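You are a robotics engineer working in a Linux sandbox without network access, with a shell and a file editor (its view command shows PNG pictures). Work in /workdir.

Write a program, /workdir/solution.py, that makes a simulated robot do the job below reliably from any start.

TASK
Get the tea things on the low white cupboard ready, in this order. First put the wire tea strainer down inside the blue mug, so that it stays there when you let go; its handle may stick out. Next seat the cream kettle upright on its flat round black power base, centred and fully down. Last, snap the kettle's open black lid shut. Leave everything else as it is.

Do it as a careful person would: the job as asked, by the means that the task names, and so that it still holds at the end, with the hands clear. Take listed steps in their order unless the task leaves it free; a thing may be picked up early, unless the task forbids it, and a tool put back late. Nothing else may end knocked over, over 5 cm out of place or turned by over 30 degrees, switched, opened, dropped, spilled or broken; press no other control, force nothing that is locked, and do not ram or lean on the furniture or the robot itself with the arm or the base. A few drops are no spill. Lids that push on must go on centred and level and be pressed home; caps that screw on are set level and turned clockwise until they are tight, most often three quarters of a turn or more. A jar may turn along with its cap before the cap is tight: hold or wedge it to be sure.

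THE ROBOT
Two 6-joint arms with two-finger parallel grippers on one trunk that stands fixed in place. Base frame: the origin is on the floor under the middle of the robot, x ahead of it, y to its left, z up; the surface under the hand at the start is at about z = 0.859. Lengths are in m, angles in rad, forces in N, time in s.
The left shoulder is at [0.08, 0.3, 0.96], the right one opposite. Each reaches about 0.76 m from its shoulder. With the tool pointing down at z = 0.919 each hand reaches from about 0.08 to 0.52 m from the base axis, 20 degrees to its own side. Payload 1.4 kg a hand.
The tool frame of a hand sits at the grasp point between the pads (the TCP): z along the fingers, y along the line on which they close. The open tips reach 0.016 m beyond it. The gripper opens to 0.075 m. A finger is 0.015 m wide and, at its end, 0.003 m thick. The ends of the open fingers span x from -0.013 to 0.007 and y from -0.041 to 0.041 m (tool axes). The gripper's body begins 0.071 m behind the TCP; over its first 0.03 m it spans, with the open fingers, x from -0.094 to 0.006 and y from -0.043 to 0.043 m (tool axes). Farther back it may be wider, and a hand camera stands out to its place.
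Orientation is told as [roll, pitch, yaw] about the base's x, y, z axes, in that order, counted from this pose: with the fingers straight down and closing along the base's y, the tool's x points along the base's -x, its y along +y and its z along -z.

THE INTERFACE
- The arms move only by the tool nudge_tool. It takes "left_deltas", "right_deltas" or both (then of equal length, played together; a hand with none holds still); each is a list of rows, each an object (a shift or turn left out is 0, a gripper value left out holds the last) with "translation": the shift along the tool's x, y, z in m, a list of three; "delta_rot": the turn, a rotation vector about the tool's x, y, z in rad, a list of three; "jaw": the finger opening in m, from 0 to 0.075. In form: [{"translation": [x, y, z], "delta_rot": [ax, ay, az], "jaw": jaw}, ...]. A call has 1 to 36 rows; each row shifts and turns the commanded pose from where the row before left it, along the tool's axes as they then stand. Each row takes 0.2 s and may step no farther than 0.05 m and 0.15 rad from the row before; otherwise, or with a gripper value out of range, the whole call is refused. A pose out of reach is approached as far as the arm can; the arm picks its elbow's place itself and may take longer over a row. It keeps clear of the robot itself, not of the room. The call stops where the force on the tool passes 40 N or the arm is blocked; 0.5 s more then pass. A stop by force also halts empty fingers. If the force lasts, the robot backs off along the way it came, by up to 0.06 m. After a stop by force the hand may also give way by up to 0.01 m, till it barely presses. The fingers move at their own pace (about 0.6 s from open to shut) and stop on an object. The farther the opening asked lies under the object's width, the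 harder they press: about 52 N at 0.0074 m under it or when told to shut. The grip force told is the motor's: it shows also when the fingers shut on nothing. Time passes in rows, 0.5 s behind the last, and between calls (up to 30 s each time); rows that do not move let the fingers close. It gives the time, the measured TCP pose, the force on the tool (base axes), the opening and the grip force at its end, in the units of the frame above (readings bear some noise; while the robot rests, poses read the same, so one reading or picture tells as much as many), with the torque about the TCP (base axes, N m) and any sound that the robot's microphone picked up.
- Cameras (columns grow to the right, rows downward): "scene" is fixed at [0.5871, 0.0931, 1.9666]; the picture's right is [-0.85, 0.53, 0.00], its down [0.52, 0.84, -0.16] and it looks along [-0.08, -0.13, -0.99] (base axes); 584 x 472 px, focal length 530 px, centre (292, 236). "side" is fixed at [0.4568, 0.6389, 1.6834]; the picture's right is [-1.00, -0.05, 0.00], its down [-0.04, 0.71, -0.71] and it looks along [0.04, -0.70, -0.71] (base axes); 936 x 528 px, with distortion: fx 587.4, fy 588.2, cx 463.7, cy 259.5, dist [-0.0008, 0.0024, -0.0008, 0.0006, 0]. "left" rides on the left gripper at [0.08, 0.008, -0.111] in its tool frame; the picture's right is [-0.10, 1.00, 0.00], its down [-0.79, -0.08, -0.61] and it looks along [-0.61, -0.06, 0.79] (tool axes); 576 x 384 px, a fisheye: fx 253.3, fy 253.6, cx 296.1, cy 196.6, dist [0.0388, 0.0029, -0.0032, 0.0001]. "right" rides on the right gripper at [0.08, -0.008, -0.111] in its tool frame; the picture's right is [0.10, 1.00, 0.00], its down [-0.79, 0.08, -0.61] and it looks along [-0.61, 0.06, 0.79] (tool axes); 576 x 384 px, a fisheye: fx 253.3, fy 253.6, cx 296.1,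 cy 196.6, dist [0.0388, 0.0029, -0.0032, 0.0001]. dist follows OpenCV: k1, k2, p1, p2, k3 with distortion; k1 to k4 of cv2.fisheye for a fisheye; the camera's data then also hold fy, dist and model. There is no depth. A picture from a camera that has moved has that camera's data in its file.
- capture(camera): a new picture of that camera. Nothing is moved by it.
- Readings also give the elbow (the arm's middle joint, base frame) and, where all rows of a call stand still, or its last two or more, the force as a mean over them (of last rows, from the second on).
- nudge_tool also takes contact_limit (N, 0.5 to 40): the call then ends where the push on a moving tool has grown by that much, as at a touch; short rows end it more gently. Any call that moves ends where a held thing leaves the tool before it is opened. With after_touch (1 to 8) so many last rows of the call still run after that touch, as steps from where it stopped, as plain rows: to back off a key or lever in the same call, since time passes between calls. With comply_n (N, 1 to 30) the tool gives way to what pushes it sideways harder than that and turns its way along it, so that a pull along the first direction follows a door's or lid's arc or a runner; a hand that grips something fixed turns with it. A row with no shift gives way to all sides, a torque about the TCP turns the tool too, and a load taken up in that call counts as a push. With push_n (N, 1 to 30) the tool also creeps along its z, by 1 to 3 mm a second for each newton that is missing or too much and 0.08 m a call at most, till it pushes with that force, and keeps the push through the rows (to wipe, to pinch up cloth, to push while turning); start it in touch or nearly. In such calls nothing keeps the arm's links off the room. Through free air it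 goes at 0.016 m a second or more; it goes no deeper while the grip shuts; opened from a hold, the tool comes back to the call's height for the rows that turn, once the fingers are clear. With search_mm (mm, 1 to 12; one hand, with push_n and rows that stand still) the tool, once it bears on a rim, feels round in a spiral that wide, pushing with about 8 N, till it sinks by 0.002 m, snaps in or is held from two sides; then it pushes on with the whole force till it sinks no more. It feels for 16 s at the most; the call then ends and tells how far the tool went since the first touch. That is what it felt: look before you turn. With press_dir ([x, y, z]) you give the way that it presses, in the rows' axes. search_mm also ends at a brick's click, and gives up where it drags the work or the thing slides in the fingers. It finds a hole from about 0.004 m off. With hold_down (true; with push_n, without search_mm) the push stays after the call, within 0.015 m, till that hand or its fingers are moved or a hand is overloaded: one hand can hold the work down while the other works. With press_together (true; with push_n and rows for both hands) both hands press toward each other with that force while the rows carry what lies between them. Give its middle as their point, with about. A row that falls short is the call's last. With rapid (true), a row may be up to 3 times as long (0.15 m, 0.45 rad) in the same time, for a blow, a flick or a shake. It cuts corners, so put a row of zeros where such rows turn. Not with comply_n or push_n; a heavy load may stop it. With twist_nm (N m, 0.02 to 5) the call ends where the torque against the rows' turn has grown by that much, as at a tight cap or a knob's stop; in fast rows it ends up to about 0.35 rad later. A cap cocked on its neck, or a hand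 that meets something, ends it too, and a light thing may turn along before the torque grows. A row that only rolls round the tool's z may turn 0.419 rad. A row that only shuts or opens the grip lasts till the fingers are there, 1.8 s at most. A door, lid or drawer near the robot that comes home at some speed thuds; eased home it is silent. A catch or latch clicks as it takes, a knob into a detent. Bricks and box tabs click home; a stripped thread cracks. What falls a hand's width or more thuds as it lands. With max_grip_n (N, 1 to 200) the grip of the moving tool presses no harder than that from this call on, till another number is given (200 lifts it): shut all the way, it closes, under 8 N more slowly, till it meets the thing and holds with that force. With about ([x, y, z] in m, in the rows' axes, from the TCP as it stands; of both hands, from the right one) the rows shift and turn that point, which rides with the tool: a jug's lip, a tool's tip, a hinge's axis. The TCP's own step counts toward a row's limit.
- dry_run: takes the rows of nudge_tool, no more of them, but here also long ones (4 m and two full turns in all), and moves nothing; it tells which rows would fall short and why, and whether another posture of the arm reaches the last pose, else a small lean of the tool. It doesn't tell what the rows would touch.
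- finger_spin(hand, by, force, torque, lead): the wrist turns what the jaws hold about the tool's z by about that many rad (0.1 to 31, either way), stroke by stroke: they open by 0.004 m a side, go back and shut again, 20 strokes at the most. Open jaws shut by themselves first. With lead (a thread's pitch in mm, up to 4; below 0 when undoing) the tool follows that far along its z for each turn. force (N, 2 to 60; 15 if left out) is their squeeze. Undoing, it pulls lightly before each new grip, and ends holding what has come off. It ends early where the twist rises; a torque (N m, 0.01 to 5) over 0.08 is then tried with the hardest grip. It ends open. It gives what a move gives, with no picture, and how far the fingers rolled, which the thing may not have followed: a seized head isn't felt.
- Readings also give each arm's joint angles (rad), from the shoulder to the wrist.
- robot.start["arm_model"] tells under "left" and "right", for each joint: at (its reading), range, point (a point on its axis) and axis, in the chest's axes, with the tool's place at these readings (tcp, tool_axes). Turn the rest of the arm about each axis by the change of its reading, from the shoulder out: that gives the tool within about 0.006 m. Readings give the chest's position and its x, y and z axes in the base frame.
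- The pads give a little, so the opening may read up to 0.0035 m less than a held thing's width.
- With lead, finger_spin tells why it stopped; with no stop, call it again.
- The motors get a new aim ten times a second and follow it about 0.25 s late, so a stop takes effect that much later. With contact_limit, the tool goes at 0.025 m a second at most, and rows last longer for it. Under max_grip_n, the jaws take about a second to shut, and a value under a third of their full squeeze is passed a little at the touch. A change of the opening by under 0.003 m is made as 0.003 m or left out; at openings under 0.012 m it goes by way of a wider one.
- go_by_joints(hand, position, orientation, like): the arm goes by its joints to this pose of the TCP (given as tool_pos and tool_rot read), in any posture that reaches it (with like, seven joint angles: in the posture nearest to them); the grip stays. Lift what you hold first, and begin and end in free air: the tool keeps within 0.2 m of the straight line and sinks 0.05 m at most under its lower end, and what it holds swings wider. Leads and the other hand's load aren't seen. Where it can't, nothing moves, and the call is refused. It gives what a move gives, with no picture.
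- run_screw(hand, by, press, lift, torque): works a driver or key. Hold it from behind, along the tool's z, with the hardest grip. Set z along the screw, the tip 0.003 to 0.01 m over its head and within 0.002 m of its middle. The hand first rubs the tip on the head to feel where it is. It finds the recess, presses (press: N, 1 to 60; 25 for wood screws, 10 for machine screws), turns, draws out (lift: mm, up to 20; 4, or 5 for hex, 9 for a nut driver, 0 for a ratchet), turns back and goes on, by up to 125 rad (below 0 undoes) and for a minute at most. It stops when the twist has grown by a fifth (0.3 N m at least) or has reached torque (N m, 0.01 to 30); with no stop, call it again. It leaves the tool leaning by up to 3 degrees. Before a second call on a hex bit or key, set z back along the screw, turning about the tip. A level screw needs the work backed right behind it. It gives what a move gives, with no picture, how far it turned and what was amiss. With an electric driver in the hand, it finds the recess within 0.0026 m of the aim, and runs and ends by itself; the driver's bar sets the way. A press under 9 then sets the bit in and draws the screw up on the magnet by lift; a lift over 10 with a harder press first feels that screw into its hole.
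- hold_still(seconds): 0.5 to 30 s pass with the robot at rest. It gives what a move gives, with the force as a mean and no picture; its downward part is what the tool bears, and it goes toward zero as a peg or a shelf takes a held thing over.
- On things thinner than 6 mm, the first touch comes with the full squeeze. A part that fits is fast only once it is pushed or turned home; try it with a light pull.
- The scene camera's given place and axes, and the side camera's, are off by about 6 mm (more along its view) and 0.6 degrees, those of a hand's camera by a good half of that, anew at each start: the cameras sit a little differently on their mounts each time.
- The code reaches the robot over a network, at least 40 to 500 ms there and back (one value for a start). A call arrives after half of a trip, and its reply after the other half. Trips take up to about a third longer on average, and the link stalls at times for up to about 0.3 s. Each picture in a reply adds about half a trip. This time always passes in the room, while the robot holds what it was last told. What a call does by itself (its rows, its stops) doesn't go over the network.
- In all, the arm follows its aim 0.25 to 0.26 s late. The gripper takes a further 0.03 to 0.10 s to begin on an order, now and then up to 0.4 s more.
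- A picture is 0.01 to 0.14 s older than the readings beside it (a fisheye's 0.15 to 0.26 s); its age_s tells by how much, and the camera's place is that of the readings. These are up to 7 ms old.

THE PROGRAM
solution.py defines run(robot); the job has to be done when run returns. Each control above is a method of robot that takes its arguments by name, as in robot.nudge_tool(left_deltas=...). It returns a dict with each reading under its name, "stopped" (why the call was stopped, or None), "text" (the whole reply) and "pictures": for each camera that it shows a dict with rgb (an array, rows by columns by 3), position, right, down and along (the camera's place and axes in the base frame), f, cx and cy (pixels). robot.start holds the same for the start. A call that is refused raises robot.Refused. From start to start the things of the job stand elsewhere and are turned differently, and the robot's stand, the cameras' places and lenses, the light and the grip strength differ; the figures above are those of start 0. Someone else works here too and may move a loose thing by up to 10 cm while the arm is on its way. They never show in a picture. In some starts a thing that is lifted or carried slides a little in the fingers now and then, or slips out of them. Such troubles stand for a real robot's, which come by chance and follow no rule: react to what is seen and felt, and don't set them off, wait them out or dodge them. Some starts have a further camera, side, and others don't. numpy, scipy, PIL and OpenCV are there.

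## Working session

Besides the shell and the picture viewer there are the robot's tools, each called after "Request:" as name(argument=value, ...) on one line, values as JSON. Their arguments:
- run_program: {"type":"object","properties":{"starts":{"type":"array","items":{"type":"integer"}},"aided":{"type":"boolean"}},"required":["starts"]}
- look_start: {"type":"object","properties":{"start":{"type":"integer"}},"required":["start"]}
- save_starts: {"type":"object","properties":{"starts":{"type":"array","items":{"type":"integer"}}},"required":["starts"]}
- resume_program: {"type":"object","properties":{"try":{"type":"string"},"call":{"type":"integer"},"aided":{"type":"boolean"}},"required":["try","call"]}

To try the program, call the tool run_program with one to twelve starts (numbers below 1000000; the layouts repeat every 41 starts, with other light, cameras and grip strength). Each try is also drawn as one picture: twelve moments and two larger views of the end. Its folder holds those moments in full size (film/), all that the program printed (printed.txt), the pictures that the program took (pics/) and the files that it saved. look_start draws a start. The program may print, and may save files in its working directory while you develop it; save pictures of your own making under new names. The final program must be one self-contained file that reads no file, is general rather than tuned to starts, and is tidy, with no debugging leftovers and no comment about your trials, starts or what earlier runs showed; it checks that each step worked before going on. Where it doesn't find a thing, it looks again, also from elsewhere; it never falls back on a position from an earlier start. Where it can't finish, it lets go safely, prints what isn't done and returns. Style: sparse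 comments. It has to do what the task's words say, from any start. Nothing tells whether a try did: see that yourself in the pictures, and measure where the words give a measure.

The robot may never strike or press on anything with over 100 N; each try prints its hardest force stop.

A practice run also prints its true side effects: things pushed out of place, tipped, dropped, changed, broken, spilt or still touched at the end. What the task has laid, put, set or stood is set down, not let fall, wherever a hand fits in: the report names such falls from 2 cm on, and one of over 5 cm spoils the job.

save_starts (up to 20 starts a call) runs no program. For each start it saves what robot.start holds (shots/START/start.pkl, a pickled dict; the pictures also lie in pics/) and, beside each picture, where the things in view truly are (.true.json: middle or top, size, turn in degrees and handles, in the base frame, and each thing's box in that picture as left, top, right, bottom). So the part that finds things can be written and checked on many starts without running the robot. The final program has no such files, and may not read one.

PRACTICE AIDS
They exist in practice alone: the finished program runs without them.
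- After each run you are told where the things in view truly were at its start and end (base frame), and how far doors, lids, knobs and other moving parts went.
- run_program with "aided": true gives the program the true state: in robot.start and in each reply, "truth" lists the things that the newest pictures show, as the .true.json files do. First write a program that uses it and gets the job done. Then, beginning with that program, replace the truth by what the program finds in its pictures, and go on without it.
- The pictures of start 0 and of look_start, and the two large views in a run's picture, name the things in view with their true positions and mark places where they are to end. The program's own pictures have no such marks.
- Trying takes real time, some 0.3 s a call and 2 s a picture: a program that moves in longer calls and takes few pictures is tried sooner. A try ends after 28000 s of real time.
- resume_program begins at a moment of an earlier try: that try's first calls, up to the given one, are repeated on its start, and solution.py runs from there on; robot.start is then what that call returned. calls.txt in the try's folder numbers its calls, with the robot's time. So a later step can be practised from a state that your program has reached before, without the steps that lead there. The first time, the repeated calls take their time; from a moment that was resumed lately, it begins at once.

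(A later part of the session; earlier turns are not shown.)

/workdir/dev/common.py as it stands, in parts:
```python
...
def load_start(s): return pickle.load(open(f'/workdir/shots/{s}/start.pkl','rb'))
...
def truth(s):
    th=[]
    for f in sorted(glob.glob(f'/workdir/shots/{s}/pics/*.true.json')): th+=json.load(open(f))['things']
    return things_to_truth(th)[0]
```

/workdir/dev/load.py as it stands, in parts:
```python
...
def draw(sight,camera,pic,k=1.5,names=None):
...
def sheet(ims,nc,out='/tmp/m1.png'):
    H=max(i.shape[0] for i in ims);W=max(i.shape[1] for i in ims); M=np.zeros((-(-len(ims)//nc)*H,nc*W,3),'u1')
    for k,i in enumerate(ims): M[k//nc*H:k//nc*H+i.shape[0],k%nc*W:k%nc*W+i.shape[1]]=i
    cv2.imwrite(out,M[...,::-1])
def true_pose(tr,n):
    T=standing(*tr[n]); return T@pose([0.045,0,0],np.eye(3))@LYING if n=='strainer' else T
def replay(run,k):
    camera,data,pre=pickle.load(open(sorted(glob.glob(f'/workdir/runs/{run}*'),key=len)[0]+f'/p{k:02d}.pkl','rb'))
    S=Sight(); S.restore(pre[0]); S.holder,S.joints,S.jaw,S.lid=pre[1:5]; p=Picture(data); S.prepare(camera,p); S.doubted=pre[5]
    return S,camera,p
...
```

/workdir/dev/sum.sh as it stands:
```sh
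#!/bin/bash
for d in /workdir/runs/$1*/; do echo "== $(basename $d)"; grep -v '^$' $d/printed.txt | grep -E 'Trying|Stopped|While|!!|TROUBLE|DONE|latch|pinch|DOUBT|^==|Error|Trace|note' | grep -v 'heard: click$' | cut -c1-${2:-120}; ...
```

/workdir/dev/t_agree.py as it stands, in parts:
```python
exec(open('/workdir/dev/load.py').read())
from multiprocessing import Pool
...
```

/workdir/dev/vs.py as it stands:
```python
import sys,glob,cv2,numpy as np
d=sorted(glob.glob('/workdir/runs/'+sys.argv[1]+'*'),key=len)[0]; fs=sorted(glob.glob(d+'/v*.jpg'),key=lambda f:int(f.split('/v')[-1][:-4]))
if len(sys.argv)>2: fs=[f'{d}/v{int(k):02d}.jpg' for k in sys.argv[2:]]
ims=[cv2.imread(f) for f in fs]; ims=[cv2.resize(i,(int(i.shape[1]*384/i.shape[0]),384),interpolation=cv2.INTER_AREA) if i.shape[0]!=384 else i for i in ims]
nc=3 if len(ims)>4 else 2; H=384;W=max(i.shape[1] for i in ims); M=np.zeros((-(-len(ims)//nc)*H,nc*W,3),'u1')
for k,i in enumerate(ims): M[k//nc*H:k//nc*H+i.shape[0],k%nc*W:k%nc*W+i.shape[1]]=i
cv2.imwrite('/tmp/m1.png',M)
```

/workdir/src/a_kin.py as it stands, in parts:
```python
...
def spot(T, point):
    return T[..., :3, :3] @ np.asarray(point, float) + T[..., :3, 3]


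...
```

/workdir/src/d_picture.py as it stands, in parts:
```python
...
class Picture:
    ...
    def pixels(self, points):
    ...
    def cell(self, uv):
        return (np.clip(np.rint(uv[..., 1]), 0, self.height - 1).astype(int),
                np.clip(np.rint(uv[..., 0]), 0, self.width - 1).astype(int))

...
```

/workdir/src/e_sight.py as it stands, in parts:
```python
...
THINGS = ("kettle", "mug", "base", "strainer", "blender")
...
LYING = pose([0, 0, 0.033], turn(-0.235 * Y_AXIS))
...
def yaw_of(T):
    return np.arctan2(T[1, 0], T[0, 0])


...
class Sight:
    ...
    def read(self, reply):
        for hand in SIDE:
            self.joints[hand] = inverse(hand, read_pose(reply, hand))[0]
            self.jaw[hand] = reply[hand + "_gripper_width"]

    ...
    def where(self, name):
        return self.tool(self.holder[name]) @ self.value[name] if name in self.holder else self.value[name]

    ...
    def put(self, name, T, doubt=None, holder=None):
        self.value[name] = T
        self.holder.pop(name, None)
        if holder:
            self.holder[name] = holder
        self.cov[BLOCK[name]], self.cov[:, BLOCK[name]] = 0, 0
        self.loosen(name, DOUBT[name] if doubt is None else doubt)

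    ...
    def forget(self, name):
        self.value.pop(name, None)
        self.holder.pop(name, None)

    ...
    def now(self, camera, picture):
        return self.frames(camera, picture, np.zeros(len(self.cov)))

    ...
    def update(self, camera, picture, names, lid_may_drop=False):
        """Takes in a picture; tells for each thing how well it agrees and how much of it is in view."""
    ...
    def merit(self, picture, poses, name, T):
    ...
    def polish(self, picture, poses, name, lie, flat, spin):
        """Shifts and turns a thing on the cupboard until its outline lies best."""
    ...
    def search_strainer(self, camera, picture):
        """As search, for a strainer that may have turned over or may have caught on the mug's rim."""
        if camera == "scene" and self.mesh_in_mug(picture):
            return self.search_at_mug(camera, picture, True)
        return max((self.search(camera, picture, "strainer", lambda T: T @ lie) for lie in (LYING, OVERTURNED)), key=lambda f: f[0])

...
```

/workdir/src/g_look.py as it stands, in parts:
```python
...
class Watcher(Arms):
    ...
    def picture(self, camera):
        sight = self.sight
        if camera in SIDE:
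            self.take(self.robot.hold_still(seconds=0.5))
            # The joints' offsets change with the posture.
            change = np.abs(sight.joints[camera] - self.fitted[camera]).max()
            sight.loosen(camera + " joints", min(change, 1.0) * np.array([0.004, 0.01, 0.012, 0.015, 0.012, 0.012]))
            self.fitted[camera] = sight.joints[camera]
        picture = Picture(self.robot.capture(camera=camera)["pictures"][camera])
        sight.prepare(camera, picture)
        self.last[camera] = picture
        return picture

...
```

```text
                                                                      
                                                                      
                                                                      
                                                                      
                                                                      
                                                                      
                                                                      
                                                                      
                                                                      
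                                                                      
                                                                      
                                                                      
                                                                      
                                                                      
                                                                      
                                                                      
                                                                      
                                                                      
                                                                      
                                                                      
                                                                      
                                                                      
                                                                      
                                                                      
                                                                      
                                                                      
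                                                                      
                                                                      
                                                                      
                                                                      
                                                                      
                                                                      
                                                                      
.

start 16: the program ran to its end; ended at 220 s after 136 calls; force stops 0; side effects: none; picture: runs/031_start16/film.png
truly, at the start (base frame, m): tea strainer middle [0.36, -0.168, 0.884], turned 91.0 degrees; mug top [0.551, -0.093, 0.867], turned 150.0 degrees; kettle middle [0.467, 0.069, 0.958], turned 180.0 degrees; kettle base top [0.628, 0.184, 0.877], turned 22.0 degrees; kettle lid middle [0.445, 0.069, 1.116], turned to 82.0 degrees (shut 0.0, open 82.0); blender speed dial middle [0.427, -0.29, 0.945], turned to 0.0 degrees (shut 0.0, open 120.0); kettle switch middle [0.444, 0.166, 0.882], turned to 0.0 degrees (shut 0.0, open 14.0); blender middle [0.52, -0.29, 0.935], turned -90.0 degrees; right cupboard door middle [0.317, -0.244, 0.67], turned to 0.0 degrees (shut 0.0, open 108.0); left cupboard door middle [0.317, 0.204, 0.67], turned to 0.0 degrees (shut 0.0, open 108.0); kettle base middle [0.628, 0.184, 0.871], turned 22.0 degrees; blender jug middle [0.52, -0.315, 1.113], turned -90.0 degrees; mug middle [0.535, -0.084, 0.907], turned 150.0 degrees; kettle base cord middle [0.704, 0.205, 0.902]; blender lid middle [0.52, -0.29, 1.222], turned -90.0 degrees; blender cord middle [0.712, -0.19, 0.889]
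truly, at the end (base frame, m): tea strainer middle [0.567, -0.109, 0.945], turned 137.0 degrees; mug top [0.552, -0.093, 0.867], turned 151.0 degrees; kettle middle [0.601, 0.185, 0.974], turned 169.0 degrees; kettle base top [0.629, 0.184, 0.877], turned 22.0 degrees; kettle lid middle [0.628, 0.179, 1.075], turned to -0.0 degrees (shut 0.0, open 82.0); blender speed dial middle [0.427, -0.29, 0.945], turned to 0.0 degrees (shut 0.0, open 120.0); blender jug middle [0.52, -0.315, 1.113], turned -90.0 degrees; blender lid middle [0.52, -0.29, 1.222], turned -90.0 degrees; blender middle [0.52, -0.29, 0.935], turned -90.0 degrees; kettle switch middle [0.595, 0.285, 0.898], turned to 0.0 degrees (shut 0.0, open 14.0)
truly, parts that move: kettle lid turns from 0 (shut) to 82 (open) degrees: 82 at the start, -0 to 82 on the way, -0 at the end; blender speed dial turns from 0 (shut) to 120 (open) degrees: 0 at the start, 0 to 0 on the way, 0 at the end; kettle switch turns from 0 (shut) to 14 (open) degrees: 0 at the start, 0 to 0 on the way, 0 at the end; right cupboard door turns from 0 (shut) to 108 (open) degrees: 0 at the start, 0 to 0 on the way, 0 at the end; left cupboard door turns from 0 (shut) to 108 (open) degrees: 0 at the start, 0 to 0 on the way, 0 at the end
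            
                                                                      
                                                                      
                                                                      
                                                                      
                                                                      
                                                                      
                                                                      
                                                                      
                                                                      
                                                                      
                                                                      
                                                                      
                                                                      
                                                                      
                                                                      
                                                                      
                                                                      
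                                                                      
                                                                      
                                                                      
                                                                      
                                                                      
                                                                      
                                                                      
                                                                      
                                                                      
                                                                      
                                                                      
                                                                      
                                                                      
                                                                      
                                                                      
                                                                      
                                                                      
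                                                                      
.

start 17: the program ran to its end; ended at 69 s after 29 calls; force stops 0; side effects: none; picture: runs/031_start17/film.png
truly, at the start (base frame, m): tea strainer middle [0.421, -0.186, 0.884], turned 80.0 degrees; mug top [0.606, -0.144, 0.867], turned -123.0 degrees; kettle middle [0.519, 0.02, 0.958], turned -180.0 degrees; kettle base top [0.615, 0.273, 0.877], turned -127.0 degrees; kettle lid middle [0.497, 0.019, 1.116], turned to 81.9 degrees (shut 0.0, open 82.0); blender speed dial middle [0.477, -0.34, 0.945], turned to 0.0 degrees (shut 0.0, open 120.0); kettle switch middle [0.495, 0.117, 0.882], turned to -0.0 degrees (shut 0.0, open 14.0); kettle base middle [0.615, 0.273, 0.871], turned -127.0 degrees; right cupboard door middle [0.367, -0.294, 0.67], turned to 0.0 degrees (shut 0.0, open 108.0); left cupboard door middle [0.367, 0.154, 0.67], turned to 0.0 degrees (shut 0.0, open 108.0); blender middle [0.57, -0.34, 0.935], turned -90.0 degrees; mug middle [0.596, -0.159, 0.907], turned -123.0 degrees; blender jug middle [0.57, -0.365, 1.113], turned -90.0 degrees; kettle base cord middle [0.767, 0.106, 0.889]; blender lid middle [0.57, -0.34, 1.222], turned -90.0 degrees
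truly, at the end (base frame, m): tea strainer middle [0.502, -0.193, 0.884], turned 83.0 degrees; mug top [0.606, -0.144, 0.867], turned -123.0 degrees; kettle middle [0.519, 0.02, 0.958], turned -180.0 degrees; kettle base top [0.615, 0.273, 0.877], turned -127.0 degrees; kettle lid middle [0.497, 0.019, 1.116], turned to 81.9 degrees (shut 0.0, open 82.0); blender speed dial middle [0.477, -0.34, 0.945], turned to 0.0 degrees (shut 0.0, open 120.0); blender jug middle [0.57, -0.365, 1.113], turned -90.0 degrees; blender lid middle [0.57, -0.34, 1.222], turned -90.0 degrees; blender middle [0.57, -0.34, 0.935], turned -90.0 degrees; kettle base middle [0.615, 0.273, 0.871], turned -127.0 degrees; kettle switch middle [0.495, 0.117, 0.882], turned to -0.0 degrees (shut 0.0, open 14.0)
truly, parts that move: kettle lid turns from 0 (shut) to 82 (open) degrees: 81.9 at the start, 81.9 to 81.9 on the way, 81.9 at the end; blender speed dial turns from 0 (shut) to 120 (open) degrees: 0 at the start, 0 to 0 on the way, 0 at the end; kettle switch turns from 0 (shut) to 14 (open) degrees: -0 at the start, -0 to -0 on the way, -0 at the end; right cupboard door turns from 0 (shut) to 108 (open) degrees: 0 at the start, 0 to 0 on the way, 0 at the end; left cupboard door turns from 0 (shut) to 108 (open) degrees: 0 at the start, 0 to 0 on the way, 0 at the end
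            
                                                                      
                                                                      
                                                                      
                                                                      
                                                                      
                                                                      
                                                                      
                                                                      
                                                                      
                                                                      
                                                                      
                                                                      
                                                                      
                                                                      
                                                                      
                                                                      
                                                                      
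                                                                      
                                                                      
                                                                      
                                                                      
                                                                      
                                                                      
                                                                      
                                                                      
                                                                      
                                                                      
                                                                      
                                                                      
                                                                      
                                                                      
                                                                      
                                                                      
                                                                      
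                                                                      
.

start 19: the program ran to its end; ended at 235 s after 209 calls; force stops 0; side effects: none; picture: runs/031_start19/film.png
truly, at the start (base frame, m): tea strainer middle [0.364, -0.14, 0.884], turned -99.0 degrees; mug top [0.508, -0.085, 0.867], turned -131.0 degrees; kettle middle [0.469, 0.07, 0.958], turned -180.0 degrees; kettle base top [0.584, 0.302, 0.877], turned -40.0 degrees; kettle lid middle [0.447, 0.069, 1.116], turned to 81.9 degrees (shut 0.0, open 82.0); blender speed dial middle [0.427, -0.29, 0.945], turned to 0.0 degrees (shut 0.0, open 120.0); kettle switch middle [0.445, 0.167, 0.882], turned to -0.0 degrees (shut 0.0, open 14.0); kettle base middle [0.584, 0.302, 0.871], turned -40.0 degrees; blender middle [0.52, -0.29, 0.935], turned -90.0 degrees; right cupboard door middle [0.317, -0.244, 0.67], turned to 0.0 degrees (shut 0.0, open 108.0); blender drive middle [0.52, -0.29, 1.006], turned to 0.0 degrees (shut 0.0, open 180.0); left cupboard door middle [0.317, 0.204, 0.67], turned to 0.0 degrees (shut 0.0, open 108.0); mug middle [0.496, -0.099, 0.907], turned -131.0 degrees; blender jug middle [0.52, -0.315, 1.113], turned -90.0 degrees; kettle base cord middle [0.72, 0.238, 0.91]; blender lid middle [0.52, -0.29, 1.222], turned -90.0 degrees
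truly, at the end (base frame, m): tea strainer middle [0.525, -0.081, 0.955], turned -165.0 degrees; mug top [0.508, -0.085, 0.867], turned -130.0 degrees; kettle middle [0.552, 0.304, 0.974], turned 179.0 degrees; kettle base top [0.584, 0.302, 0.877], turned -40.0 degrees; kettle lid middle [0.58, 0.303, 1.075], turned to -0.0 degrees (shut 0.0, open 82.0); blender jug middle [0.52, -0.315, 1.113], turned -90.0 degrees; blender speed dial middle [0.427, -0.29, 0.945], turned to 0.0 degrees (shut 0.0, open 120.0); blender lid middle [0.52, -0.29, 1.222], turned -90.0 degrees; blender drive middle [0.52, -0.29, 1.006], turned to 0.0 degrees (shut 0.0, open 180.0); blender middle [0.52, -0.29, 0.935], turned -90.0 degrees; kettle switch middle [0.529, 0.401, 0.898], turned to 0.0 degrees (shut 0.0, open 14.0); kettle base middle [0.584, 0.302, 0.871], turned -40.0 degrees
truly, parts that move: kettle lid turns from 0 (shut) to 82 (open) degrees: 81.9 at the start, -0 to 82 on the way, -0 at the end; blender speed dial turns from 0 (shut) to 120 (open) degrees: 0 at the start, 0 to 0 on the way, 0 at the end; kettle switch turns from 0 (shut) to 14 (open) degrees: -0 at the start, -0 to -0 on the way, 0 at the end; right cupboard door turns from 0 (shut) to 108 (open) degrees: 0 at the start, 0 to 0 on the way, 0 at the end; blender drive turns from 0 (shut) to 180 (open) degrees: 0 at the start, 0 to 0 on the way, 0 at the end; left cupboard door turns from 0 (shut) to 108 (open) degrees: 0 at the start, 0 to 0 on the way, 0 at the end
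            
                                                                      
                                                                      
                                                                      
                                                                      
                                                                      
                                                                      
                                                                      
                                                                      
                                                                      
                                                                      
                                                                      
                                                                      
                                                                      
                                                                      
                                                                      
                                                                      
                                                                      
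                                                                      
                                                                      
                                                                      
                                                                      
                                                                      
                                                                      
                                                                      
                                                                      
                                                                      
                                                                      
                                                                      
                                                                      
                                                                      
                                                                      
                                                                      
                                                                      
                                                                      
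                                                                      
.

start 20: the program ran to its end; ended at 166 s after 131 calls; force stops 0; side effects: none; picture: runs/031_start20/film.png
truly, at the start (base frame, m): tea strainer middle [0.406, -0.176, 0.884], turned 86.0 degrees; mug top [0.558, -0.135, 0.867], turned 8.0 degrees; kettle middle [0.517, 0.019, 0.958], turned 180.0 degrees; kettle base top [0.676, 0.133, 0.877], turned -116.0 degrees; kettle lid middle [0.495, 0.018, 1.116], turned to 82.0 degrees (shut 0.0, open 82.0); blender speed dial middle [0.477, -0.34, 0.945], turned to 0.0 degrees (shut 0.0, open 120.0); kettle switch middle [0.493, 0.115, 0.882], turned to -0.0 degrees (shut 0.0, open 14.0); right cupboard door middle [0.367, -0.294, 0.67], turned to 0.0 degrees (shut 0.0, open 108.0); left cupboard door middle [0.367, 0.154, 0.67], turned to 0.0 degrees (shut 0.0, open 108.0); blender middle [0.57, -0.34, 0.935], turned -90.0 degrees; mug middle [0.576, -0.132, 0.907], turned 8.0 degrees; kettle base middle [0.676, 0.133, 0.871], turned -116.0 degrees; blender jug middle [0.57, -0.365, 1.113], turned -90.0 degrees; blender lid middle [0.57, -0.34, 1.222], turned -90.0 degrees
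truly, at the end (base frame, m): tea strainer middle [0.57, -0.129, 0.952], turned -163.0 degrees; mug top [0.554, -0.134, 0.867], turned 5.0 degrees; kettle middle [0.644, 0.142, 0.974], turned 165.0 degrees; kettle base top [0.676, 0.133, 0.877], turned -116.0 degrees; kettle lid middle [0.671, 0.134, 1.075], turned to -0.0 degrees (shut 0.0, open 82.0); blender speed dial middle [0.477, -0.34, 0.945], turned to 0.0 degrees (shut 0.0, open 120.0); blender jug middle [0.57, -0.365, 1.113], turned -90.0 degrees; blender lid middle [0.57, -0.34, 1.222], turned -90.0 degrees; blender middle [0.57, -0.34, 0.935], turned -90.0 degrees
truly, parts that move: kettle lid turns from 0 (shut) to 82 (open) degrees: 82 at the start, -0 to 82 on the way, -0 at the end; blender speed dial turns from 0 (shut) to 120 (open) degrees: 0 at the start, 0 to 0 on the way, 0 at the end; kettle switch turns from 0 (shut) to 14 (open) degrees: -0 at the start, -0 to -0 on the way, 0 at the end; right cupboard door turns from 0 (shut) to 108 (open) degrees: 0 at the start, 0 to 0 on the way, 0 at the end; left cupboard door turns from 0 (shut) to 108 (open) degrees: 0 at the start, 0 to 0 on the way, 0 at the end
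            
                                                                      
                                                                      
                                                                      
                                                                      
                                                                      
                                                                      
                                                                      
                                                                      
                                                                      
                                                                      
                                                                      
                                                                      
                                                                      
                                                                      
                                                                      
                                                                      
                                                                      
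                                                                      
                                                                      
                                                                      
                                                                      
                                                                      
                                                                      
                                                                      
                                                                      
                                                                      
                                                                      
                                                                      
                                                                      
                                                                      
                                                                      
                                                                      
                                                                      
                                                                      
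                                                                      
.

start 10: the program ran to its end; ended at 215 s after 135 calls; force stops 0; side effects: none; picture: runs/031_start10/film.png
truly, at the start (base frame, m): tea strainer middle [0.48, -0.277, 0.884], turned 95.0 degrees; mug top [0.602, -0.197, 0.867], turned -3.0 degrees; kettle middle [0.565, 0.018, 0.958], turned -179.0 degrees; kettle base top [0.745, 0.144, 0.877], turned 152.0 degrees; kettle lid middle [0.543, 0.017, 1.116], turned to 82.0 degrees (shut 0.0, open 82.0); kettle switch middle [0.54, 0.114, 0.882], turned to 0.0 degrees (shut 0.0, open 14.0); left cupboard door middle [0.417, 0.154, 0.67], turned to 0.0 degrees (shut 0.0, open 108.0); blender speed dial middle [0.527, -0.34, 0.945], turned to 0.0 degrees (shut 0.0, open 120.0); right cupboard door middle [0.417, -0.294, 0.67], turned to 0.0 degrees (shut 0.0, open 108.0); blender middle [0.62, -0.34, 0.935], turned -90.0 degrees; kettle base middle [0.745, 0.144, 0.872], turned 152.0 degrees; blender jug middle [0.62, -0.365, 1.113], turned -90.0 degrees; mug middle [0.62, -0.198, 0.907], turned -3.0 degrees
truly, at the end (base frame, m): tea strainer middle [0.621, -0.193, 0.948], turned -176.0 degrees; mug top [0.601, -0.193, 0.867], turned -7.0 degrees; kettle middle [0.712, 0.151, 0.974], turned 168.0 degrees; kettle base top [0.745, 0.144, 0.877], turned 152.0 degrees; kettle lid middle [0.74, 0.144, 1.075], turned to -0.0 degrees (shut 0.0, open 82.0); blender speed dial middle [0.527, -0.34, 0.945], turned to 0.0 degrees (shut 0.0, open 120.0); blender jug middle [0.62, -0.365, 1.113], turned -90.0 degrees; blender lid middle [0.62, -0.34, 1.222], turned -90.0 degrees; blender middle [0.62, -0.34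, 0.935], turned -90.0 degrees; mug middle [0.619, -0.195, 0.907], turned -7.0 degrees
truly, parts that move: kettle lid turns from 0 (shut) to 82 (open) degrees: 82 at the start, -0 to 82 on the way, -0 at the end; kettle switch turns from 0 (shut) to 14 (open) degrees: 0 at the start, 0 to 0 on the way, 0 at the end; left cupboard door turns from 0 (shut) to 108 (open) degrees: 0 at the start, 0 to 0 on the way, 0 at the end; blender speed dial turns from 0 (shut) to 120 (open) degrees: 0 at the start, 0 to 0 on the way, 0 at the end; right cupboard door turns from 0 (shut) to 108 (open) degrees: 0 at the start, 0 to 0 on the way, 0 at the end
            
                                                                      
                                                                      
                                                                      
                                                                      
                                                                      
                                                                      
                                                                      
                                                                      
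                                                                      
                                                                      
                                                                      
                                                                      
                                                                      
                                                                      
                                                                      
                                                                      
                                                                      
                                                                      
                                                                      
                                                                      
                                                                      
                                                                      
                                                                      
                                                                      
                                                                      
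                                                                      
                                                                      
                                                                      
                                                                      
                                                                      
                                                                      
                                                                      
                                                                      
                                                                      
                                                                      
.
```

```bash
cd /workdir && dev/sum.sh 031 110 | grep -v "^== put\|^== shut"; python dev/vs.py 031_start17 5 8 9 10 11 12 2>&1 | tail -1; ls runs/031_start17/v*
```

```text
== 031_start10
   pinch right [ 0.07  1.75 -0.34  3.14]
   latch at 11 reach 0.072
== 031_start11
   pinch right [0.08 1.75 0.   3.14]
5 t25 r pick_strainer ba100/4 DOUBT strainer
Trying again: the strainer isn't where it was.
6 t25 s find  DOUBT strainer
7 t25 s find  DOUBT strainer
8 t36 s find  DOUBT strainer
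   pinch right [0.07 2.05 0.   0.  ]
13 t86 s strainer_is_in  DOUBT strainer
14 t86 s find  DOUBT strainer
   pinch right [ 0.07  1.75 -0.17  3.14]
   latch at 11 reach 0.083
== 031_start13
   pinch right [0.08 1.45 0.   3.14]
  !! stopped (left hand): the held thing left the tool; the commanded pose is now the measured one
17 t120 l set_kettle_dow  DOUBT kettle
18 t120 s set_kettle_dow  DOUBT kettle
Trying again: the kettle can't be carried on: it has slipped in the fingers.
19 t120 s find  DOUBT kettle
   latch at 14 reach 0.062
== 031_start14
   pinch right [0.08 1.75 0.   3.14]
  !! stopped (left hand): the held thing left the tool; the commanded pose is now the measured one
17 t104 l set_kettle_dow ba100/2 DOUBT kettle
18 t104 s set_kettle_dow  DOUBT kettle
Trying again: the kettle can't be carried on: it has slipped in the fingers.
19 t104 s find  DOUBT kettle
   latch at 11 reach 0.083
== 031_start16
   pinch right [0.08 1.75 0.   3.14]
8 t44 s strainer_is_in  DOUBT strainer
9 t44 s find  DOUBT strainer
   pinch right [ 0.07  1.6  -0.17  3.14]
Trying again: the strainer isn't in the fingers.
15 t102 s strainer_is_in  DOUBT strainer
   latch at 14 reach 0.083
== 031_start17
   pinch right [0.08 1.6  0.   3.14]
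  !! stopped in row 9 (right hand): the held thing left the tool; the commanded pose is now the measured one
Trying again: the right hand was stopped: stopped in row 9 (right hand): the held thing left the tool; the com
8 t45 s strainer_is_in  DOUBT strainer
9 t45 s find  DOUBT strainer
10 t45 s find  DOUBT strainer
11 t45 s find  DOUBT strainer
12 t45 s find  DOUBT strainer
13 t61 r find ba100/5 DOUBT strainer
Stopped: the strainer is out of reach. Not done: strainer in the mug, kettle on its base, lid shut, last check
== 031_start19
   pinch right [0.08 1.75 0.   3.14]
   latch at 14 reach 0.083
== 031_start2
   pinch right [0.08 1.75 0.   3.14]
   latch at 14 reach 0.083
== 031_start20
   pinch right [0.08 1.6  0.   3.14]
   latch at 14 reach 0.083
== 031_start8
   pinch right [0.08 1.75 0.   3.14]
   latch at 11 reach 0.083
runs/031_start17/v01.jpg
runs/031_start17/v02.jpg
runs/031_start17/v03.jpg
runs/031_start17/v04.jpg
runs/031_start17/v05.jpg
runs/031_start17/v06.jpg
runs/031_start17/v07.jpg
runs/031_start17/v08.jpg
runs/031_start17/v09.jpg
runs/031_start17/v10.jpg
runs/031_start17/v11.jpg
runs/031_start17/v12.jpg
runs/031_start17/v13.jpg
runs/031_start17/v14.jpg
```

```bash
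cd /workdir && export OMP_NUM_THREADS=1 && python dev/vs.py 031_start17 7 8 12 13 14 && cp /tmp/m1.png /tmp/a.png && python dev/vs.py 031_start16 12 13 14 15 15 && python - <<'E'
import cv2,numpy as np
a=cv2.imread('/tmp/a.png'); b=cv2.imread('/tmp/m1.png'); a[384:,1152:]=b[:384,1152:1728]; cv2.imwrite('/tmp/m1.png',np.vstack([a,np.hstack([b[:384,:1152],b[384:,:576]])]))
E
grep -v '^ *$' runs/031_start16/printed.txt | head -22 | cut -c1-150
```

```text
Done: looking round.
   pinch right [0.08 1.75 0.   3.14]
5 t24 r pick_strainer 
6 t28 r pick_strainer 
7 t34 r pick_strainer st65/6 j0.0 in[ 76   1 -24]
8 t44 s strainer_is_in  DOUBT strainer
9 t44 s find  DOUBT strainer
10 t44 s find 
   pinch right [ 0.07  1.6  -0.17  3.14]
11 t58 r pick_strainer 
12 t62 r pick_strainer 
13 t70 r pick_strainer st83/6 j17.0 in[ 68  -1 -11]
14 t80 r dip_strainer st73/6 j17.0 in[68 -1 -9]
Trying again: the strainer isn't in the fingers.
15 t102 s strainer_is_in  DOUBT strainer
== put_strainer_in_mug t102
Done: strainer in the mug.
16 t108 l take_handle ba93/5
17 t112 l take_handle ba97/5
   level -2.0 [ 0.4 -3.8] 2.0 [ 0.2 -1.5]
18 t119 l take_handle ba89/4
19 t124 l lift_kettle ke96/5 ba89/4 j20.0 in[ 75  -2 130] z8 W9.0
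```

View /tmp/m1.png

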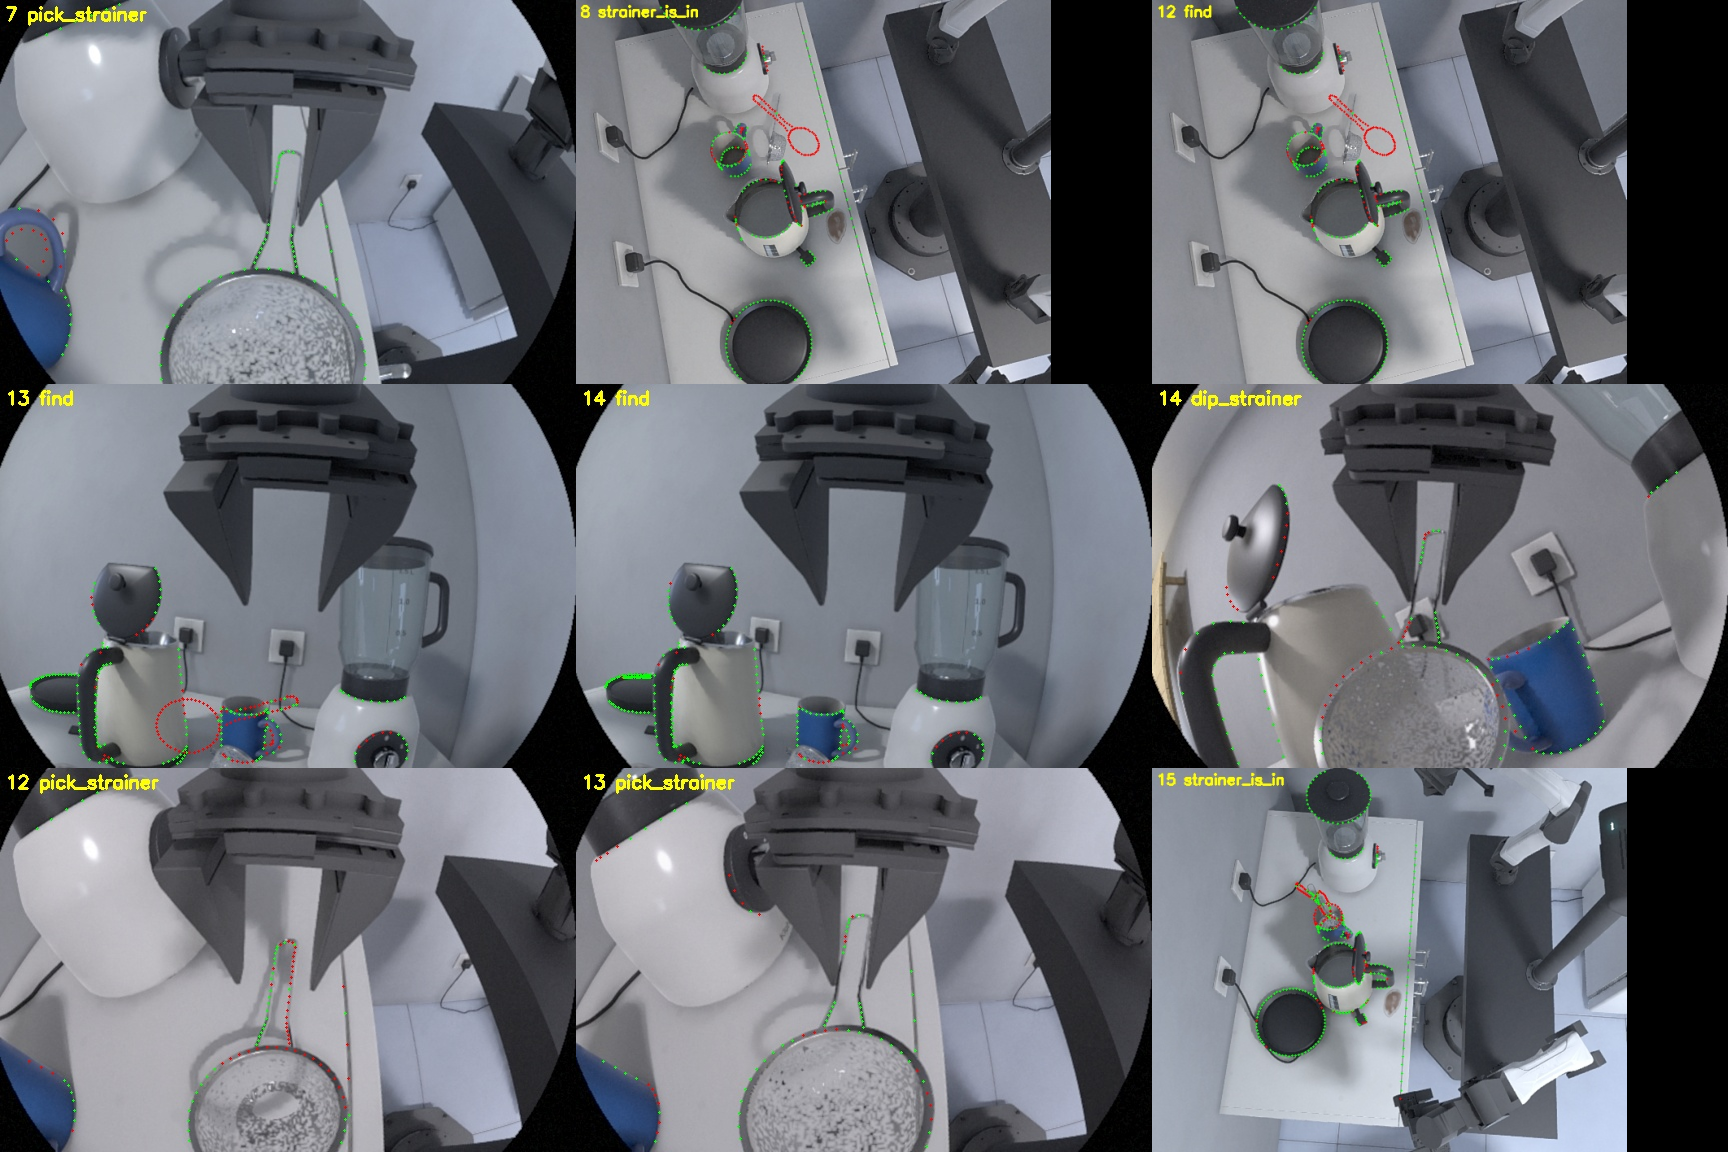

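```bash
cd /workdir && export OMP_NUM_THREADS=1 && cat > /tmp/t.py <<'E'
exec(open('/workdir/dev/load.py').read())
S,c,p=replay('031_start17',10); S.update(c,p,[n for n in THINGS if n!='strainer']); S.forget('strainer')
t=time.time(); m,T=S.search_strainer(c,p); print(m,T[:3,3],yaw_of(T),T[2,2],time.time()-t)
poses=S.now(c,p); T0=true_pose({'strainer':[0.502,-0.193,np.radians(83)]},'strainer'); print(T0[:3,3],S.merit(p,poses,'strainer',T0))
T1=S.polish(p,poses,'strainer',lambda T:T@LYING,T0@np.linalg.inv(LYING),0.09); print(S.merit(p,poses,'strainer',T1))
S.put('strainer',T0); a=draw(S,c,p,4); u=p.pixels(spot(np.linalg.inv(poses['camera']),T0[:3,3])).astype(int)*4
raw=cv2.resize(p.data['rgb'],None,fx=4,fy=4,interpolation=cv2.INTER_CUBIC)
S.put('strainer',T0,[.008,.008,.002,.3,.02,.08]); print(S.update(c,p,THINGS)['strainer'],S.where('strainer')[2]); b=draw(S,c,p,4)
sheet([x[u[1]-300:u[1]+150,u[0]-200:u[0]+200] for x in (raw,a,b)],3)
E
python /tmp/t.py
```

```text
0.38224078841197445 [ 0.5322 -0.0434  0.893 ] 1.3899030713626912 0.9725143413326426 3.625842332839966
[ 0.5075 -0.1483  0.893 ] 0.13457113803573229
0.26052210106198614
(0.6909321360108329, np.float64(1.0)) [0.104  0.9651 0.2405 0.8945]
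```

View /tmp/m1.png

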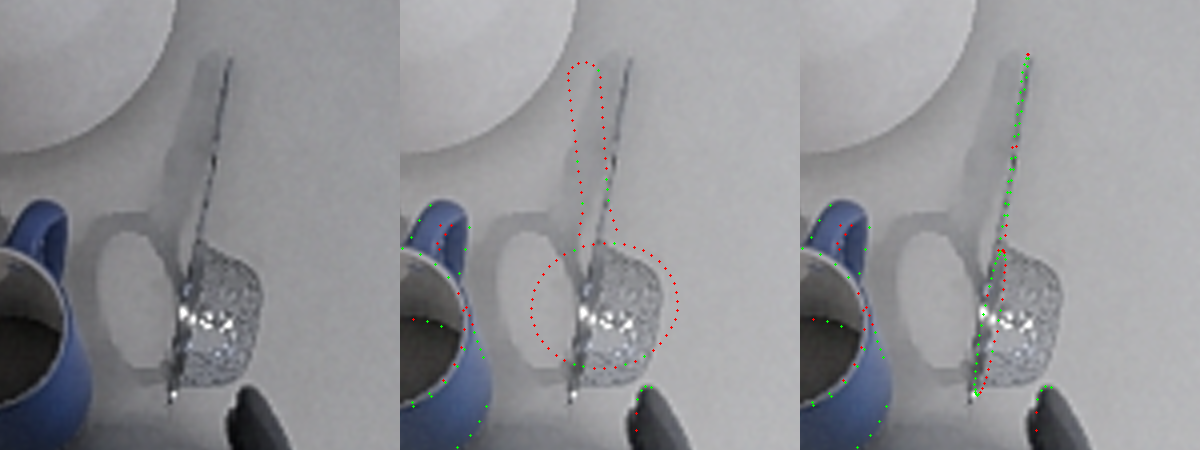

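```bash
cd /workdir && export OMP_NUM_THREADS=1 && cat > /tmp/t.py <<'E'
exec(open('/workdir/dev/load.py').read())
def speck(p,k):
    g=p.grey; fine=np.abs(g-cv2.GaussianBlur(g,(0,0),1.5))/np.exp(p.bright)
    m=cv2.medianBlur(np.clip(fine*2000,0,255).astype('u1'),k)/2000
    return m
ims=[]
for run,k in (('031_start17',10),('029_start32',15),('031_start16',9),('031_start11',8),('031_start17',13),('031_start16',11)):
    S,c,p=replay(run,k); m=speck(p,15); b=np.median(m[(p.light>p.bright-0.3)&(p.free>0)]); print(run,b,m.max())
    im=cv2.resize(np.dstack([np.clip(m/0.03*255,0,255)]*3).astype('u1'),(500,400)); ims.append(im)
sheet(ims,3)
out=[]
for s in range(40):
    st=load_start(s); p=Picture(st['pictures']['scene']); T=true_pose(truth(s),'strainer'); m=speck(p,15)
    u=p.cell(p.pixels(spot(np.linalg.inv(p.pose)@T,[0,0,-0.015]))); b=np.median(m[(p.light>p.bright-0.3)&(p.free>0)])
    out.append(f'{s}:{m[u]*1e3:.0f}/{b*1e3:.1f}')
print(' '.join(out))
E
python /tmp/t.py
```

```text
031_start17 0.0025 0.1275
029_start32 0.0035 0.086
031_start16 0.0015 0.1265
031_start11 0.0025 0.077
031_start17 0.0015 0.1275
031_start16 0.002 0.067
0:20/2.5 1:30/5.0 2:35/3.0 3:26/2.5 4:28/3.0 5:18/3.0 6:36/2.0 7:40/2.0 8:23/3.5 9:8/3.0 10:38/3.0 11:32/3.5 12:39/3.0 13:33/4.0 14:38/5.0 15:42/2.0 16:35/1.5 17:39/3.0 18:32/4.5 19:34/3.5 20:32/2.5 21:19/5.0 22:50/4.0 23:40/3.5 24:31/4.0 25:46/4.5 26:32/3.0 27:29/4.5 28:14/3.0 29:35/4.5 30:47/2.0 31:28/2.0 32:44/4.0 33:43/2.5 34:33/3.0 35:31/3.0 36:32/3.5 37:34/2.5 38:40/3.0 39:20/1.5
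```

View /tmp/m1.png

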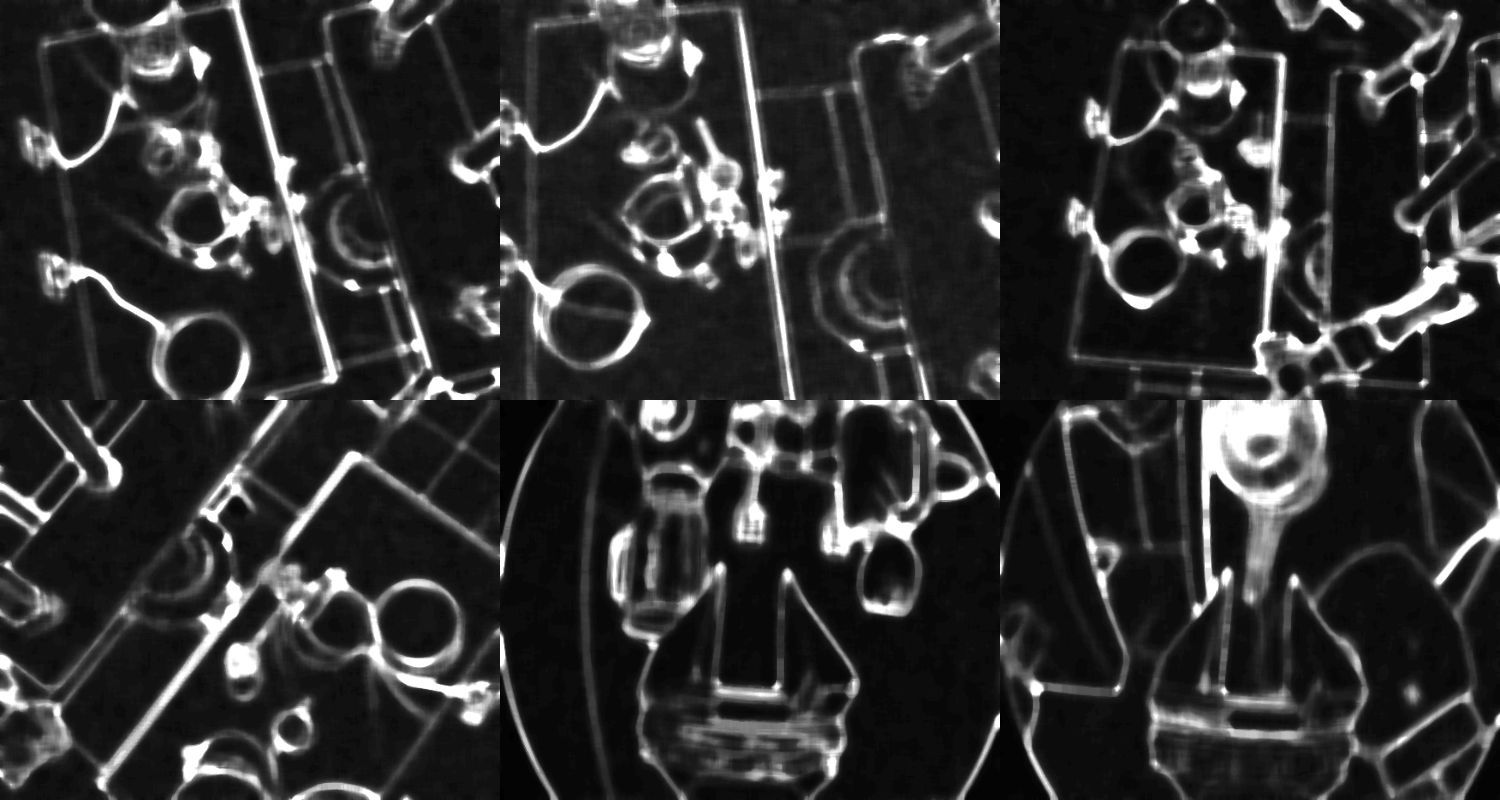

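```bash
cd /workdir && export OMP_NUM_THREADS=1 && python - <<'E'
s=open('/tmp/t.py').read()
s=s.replace("""fine=np.abs(g-cv2.GaussianBlur(g,(0,0),1.5))/np.exp(p.bright)
    m=cv2.medianBlur(np.clip(fine*2000,0,255).astype('u1'),k)/2000""","""fine=g-cv2.GaussianBlur(g,(0,0),1.5)
    fine=np.clip(fine/np.exp(p.bright),-0.04,0.04)
    m=np.sqrt(np.maximum(cv2.cornerMinEigenVal(fine,3,3),0))*2
    m=cv2.medianBlur(np.clip(m*2000,0,255).astype('u1'),k)/2000""")
open('/tmp/t.py','w').write(s)
E
python /tmp/t.py
```

```text
031_start17 0.0055 0.0425
029_start32 0.0075 0.0345
031_start16 0.0035 0.0415
031_start11 0.0055 0.043
031_start17 0.003 0.029
031_start16 0.004 0.0485
0:18/5.0 1:23/10.0 2:26/6.0 3:26/5.0 4:33/5.5 5:32/6.0 6:34/3.0 7:31/4.0 8:32/7.5 9:13/5.5 10:41/5.0 11:35/5.5 12:42/5.5 13:36/7.5 14:32/8.0 15:38/3.5 16:37/3.5 17:35/5.5 18:33/8.5 19:34/6.0 20:34/4.5 21:26/8.5 22:32/8.0 23:38/5.0 24:33/8.0 25:41/9.0 26:39/5.5 27:33/7.5 28:24/5.5 29:36/7.5 30:36/3.0 31:40/3.5 32:44/8.0 33:36/4.5 34:36/5.5 35:40/4.0 36:39/7.5 37:35/4.5 38:28/6.5 39:18/3.0
```

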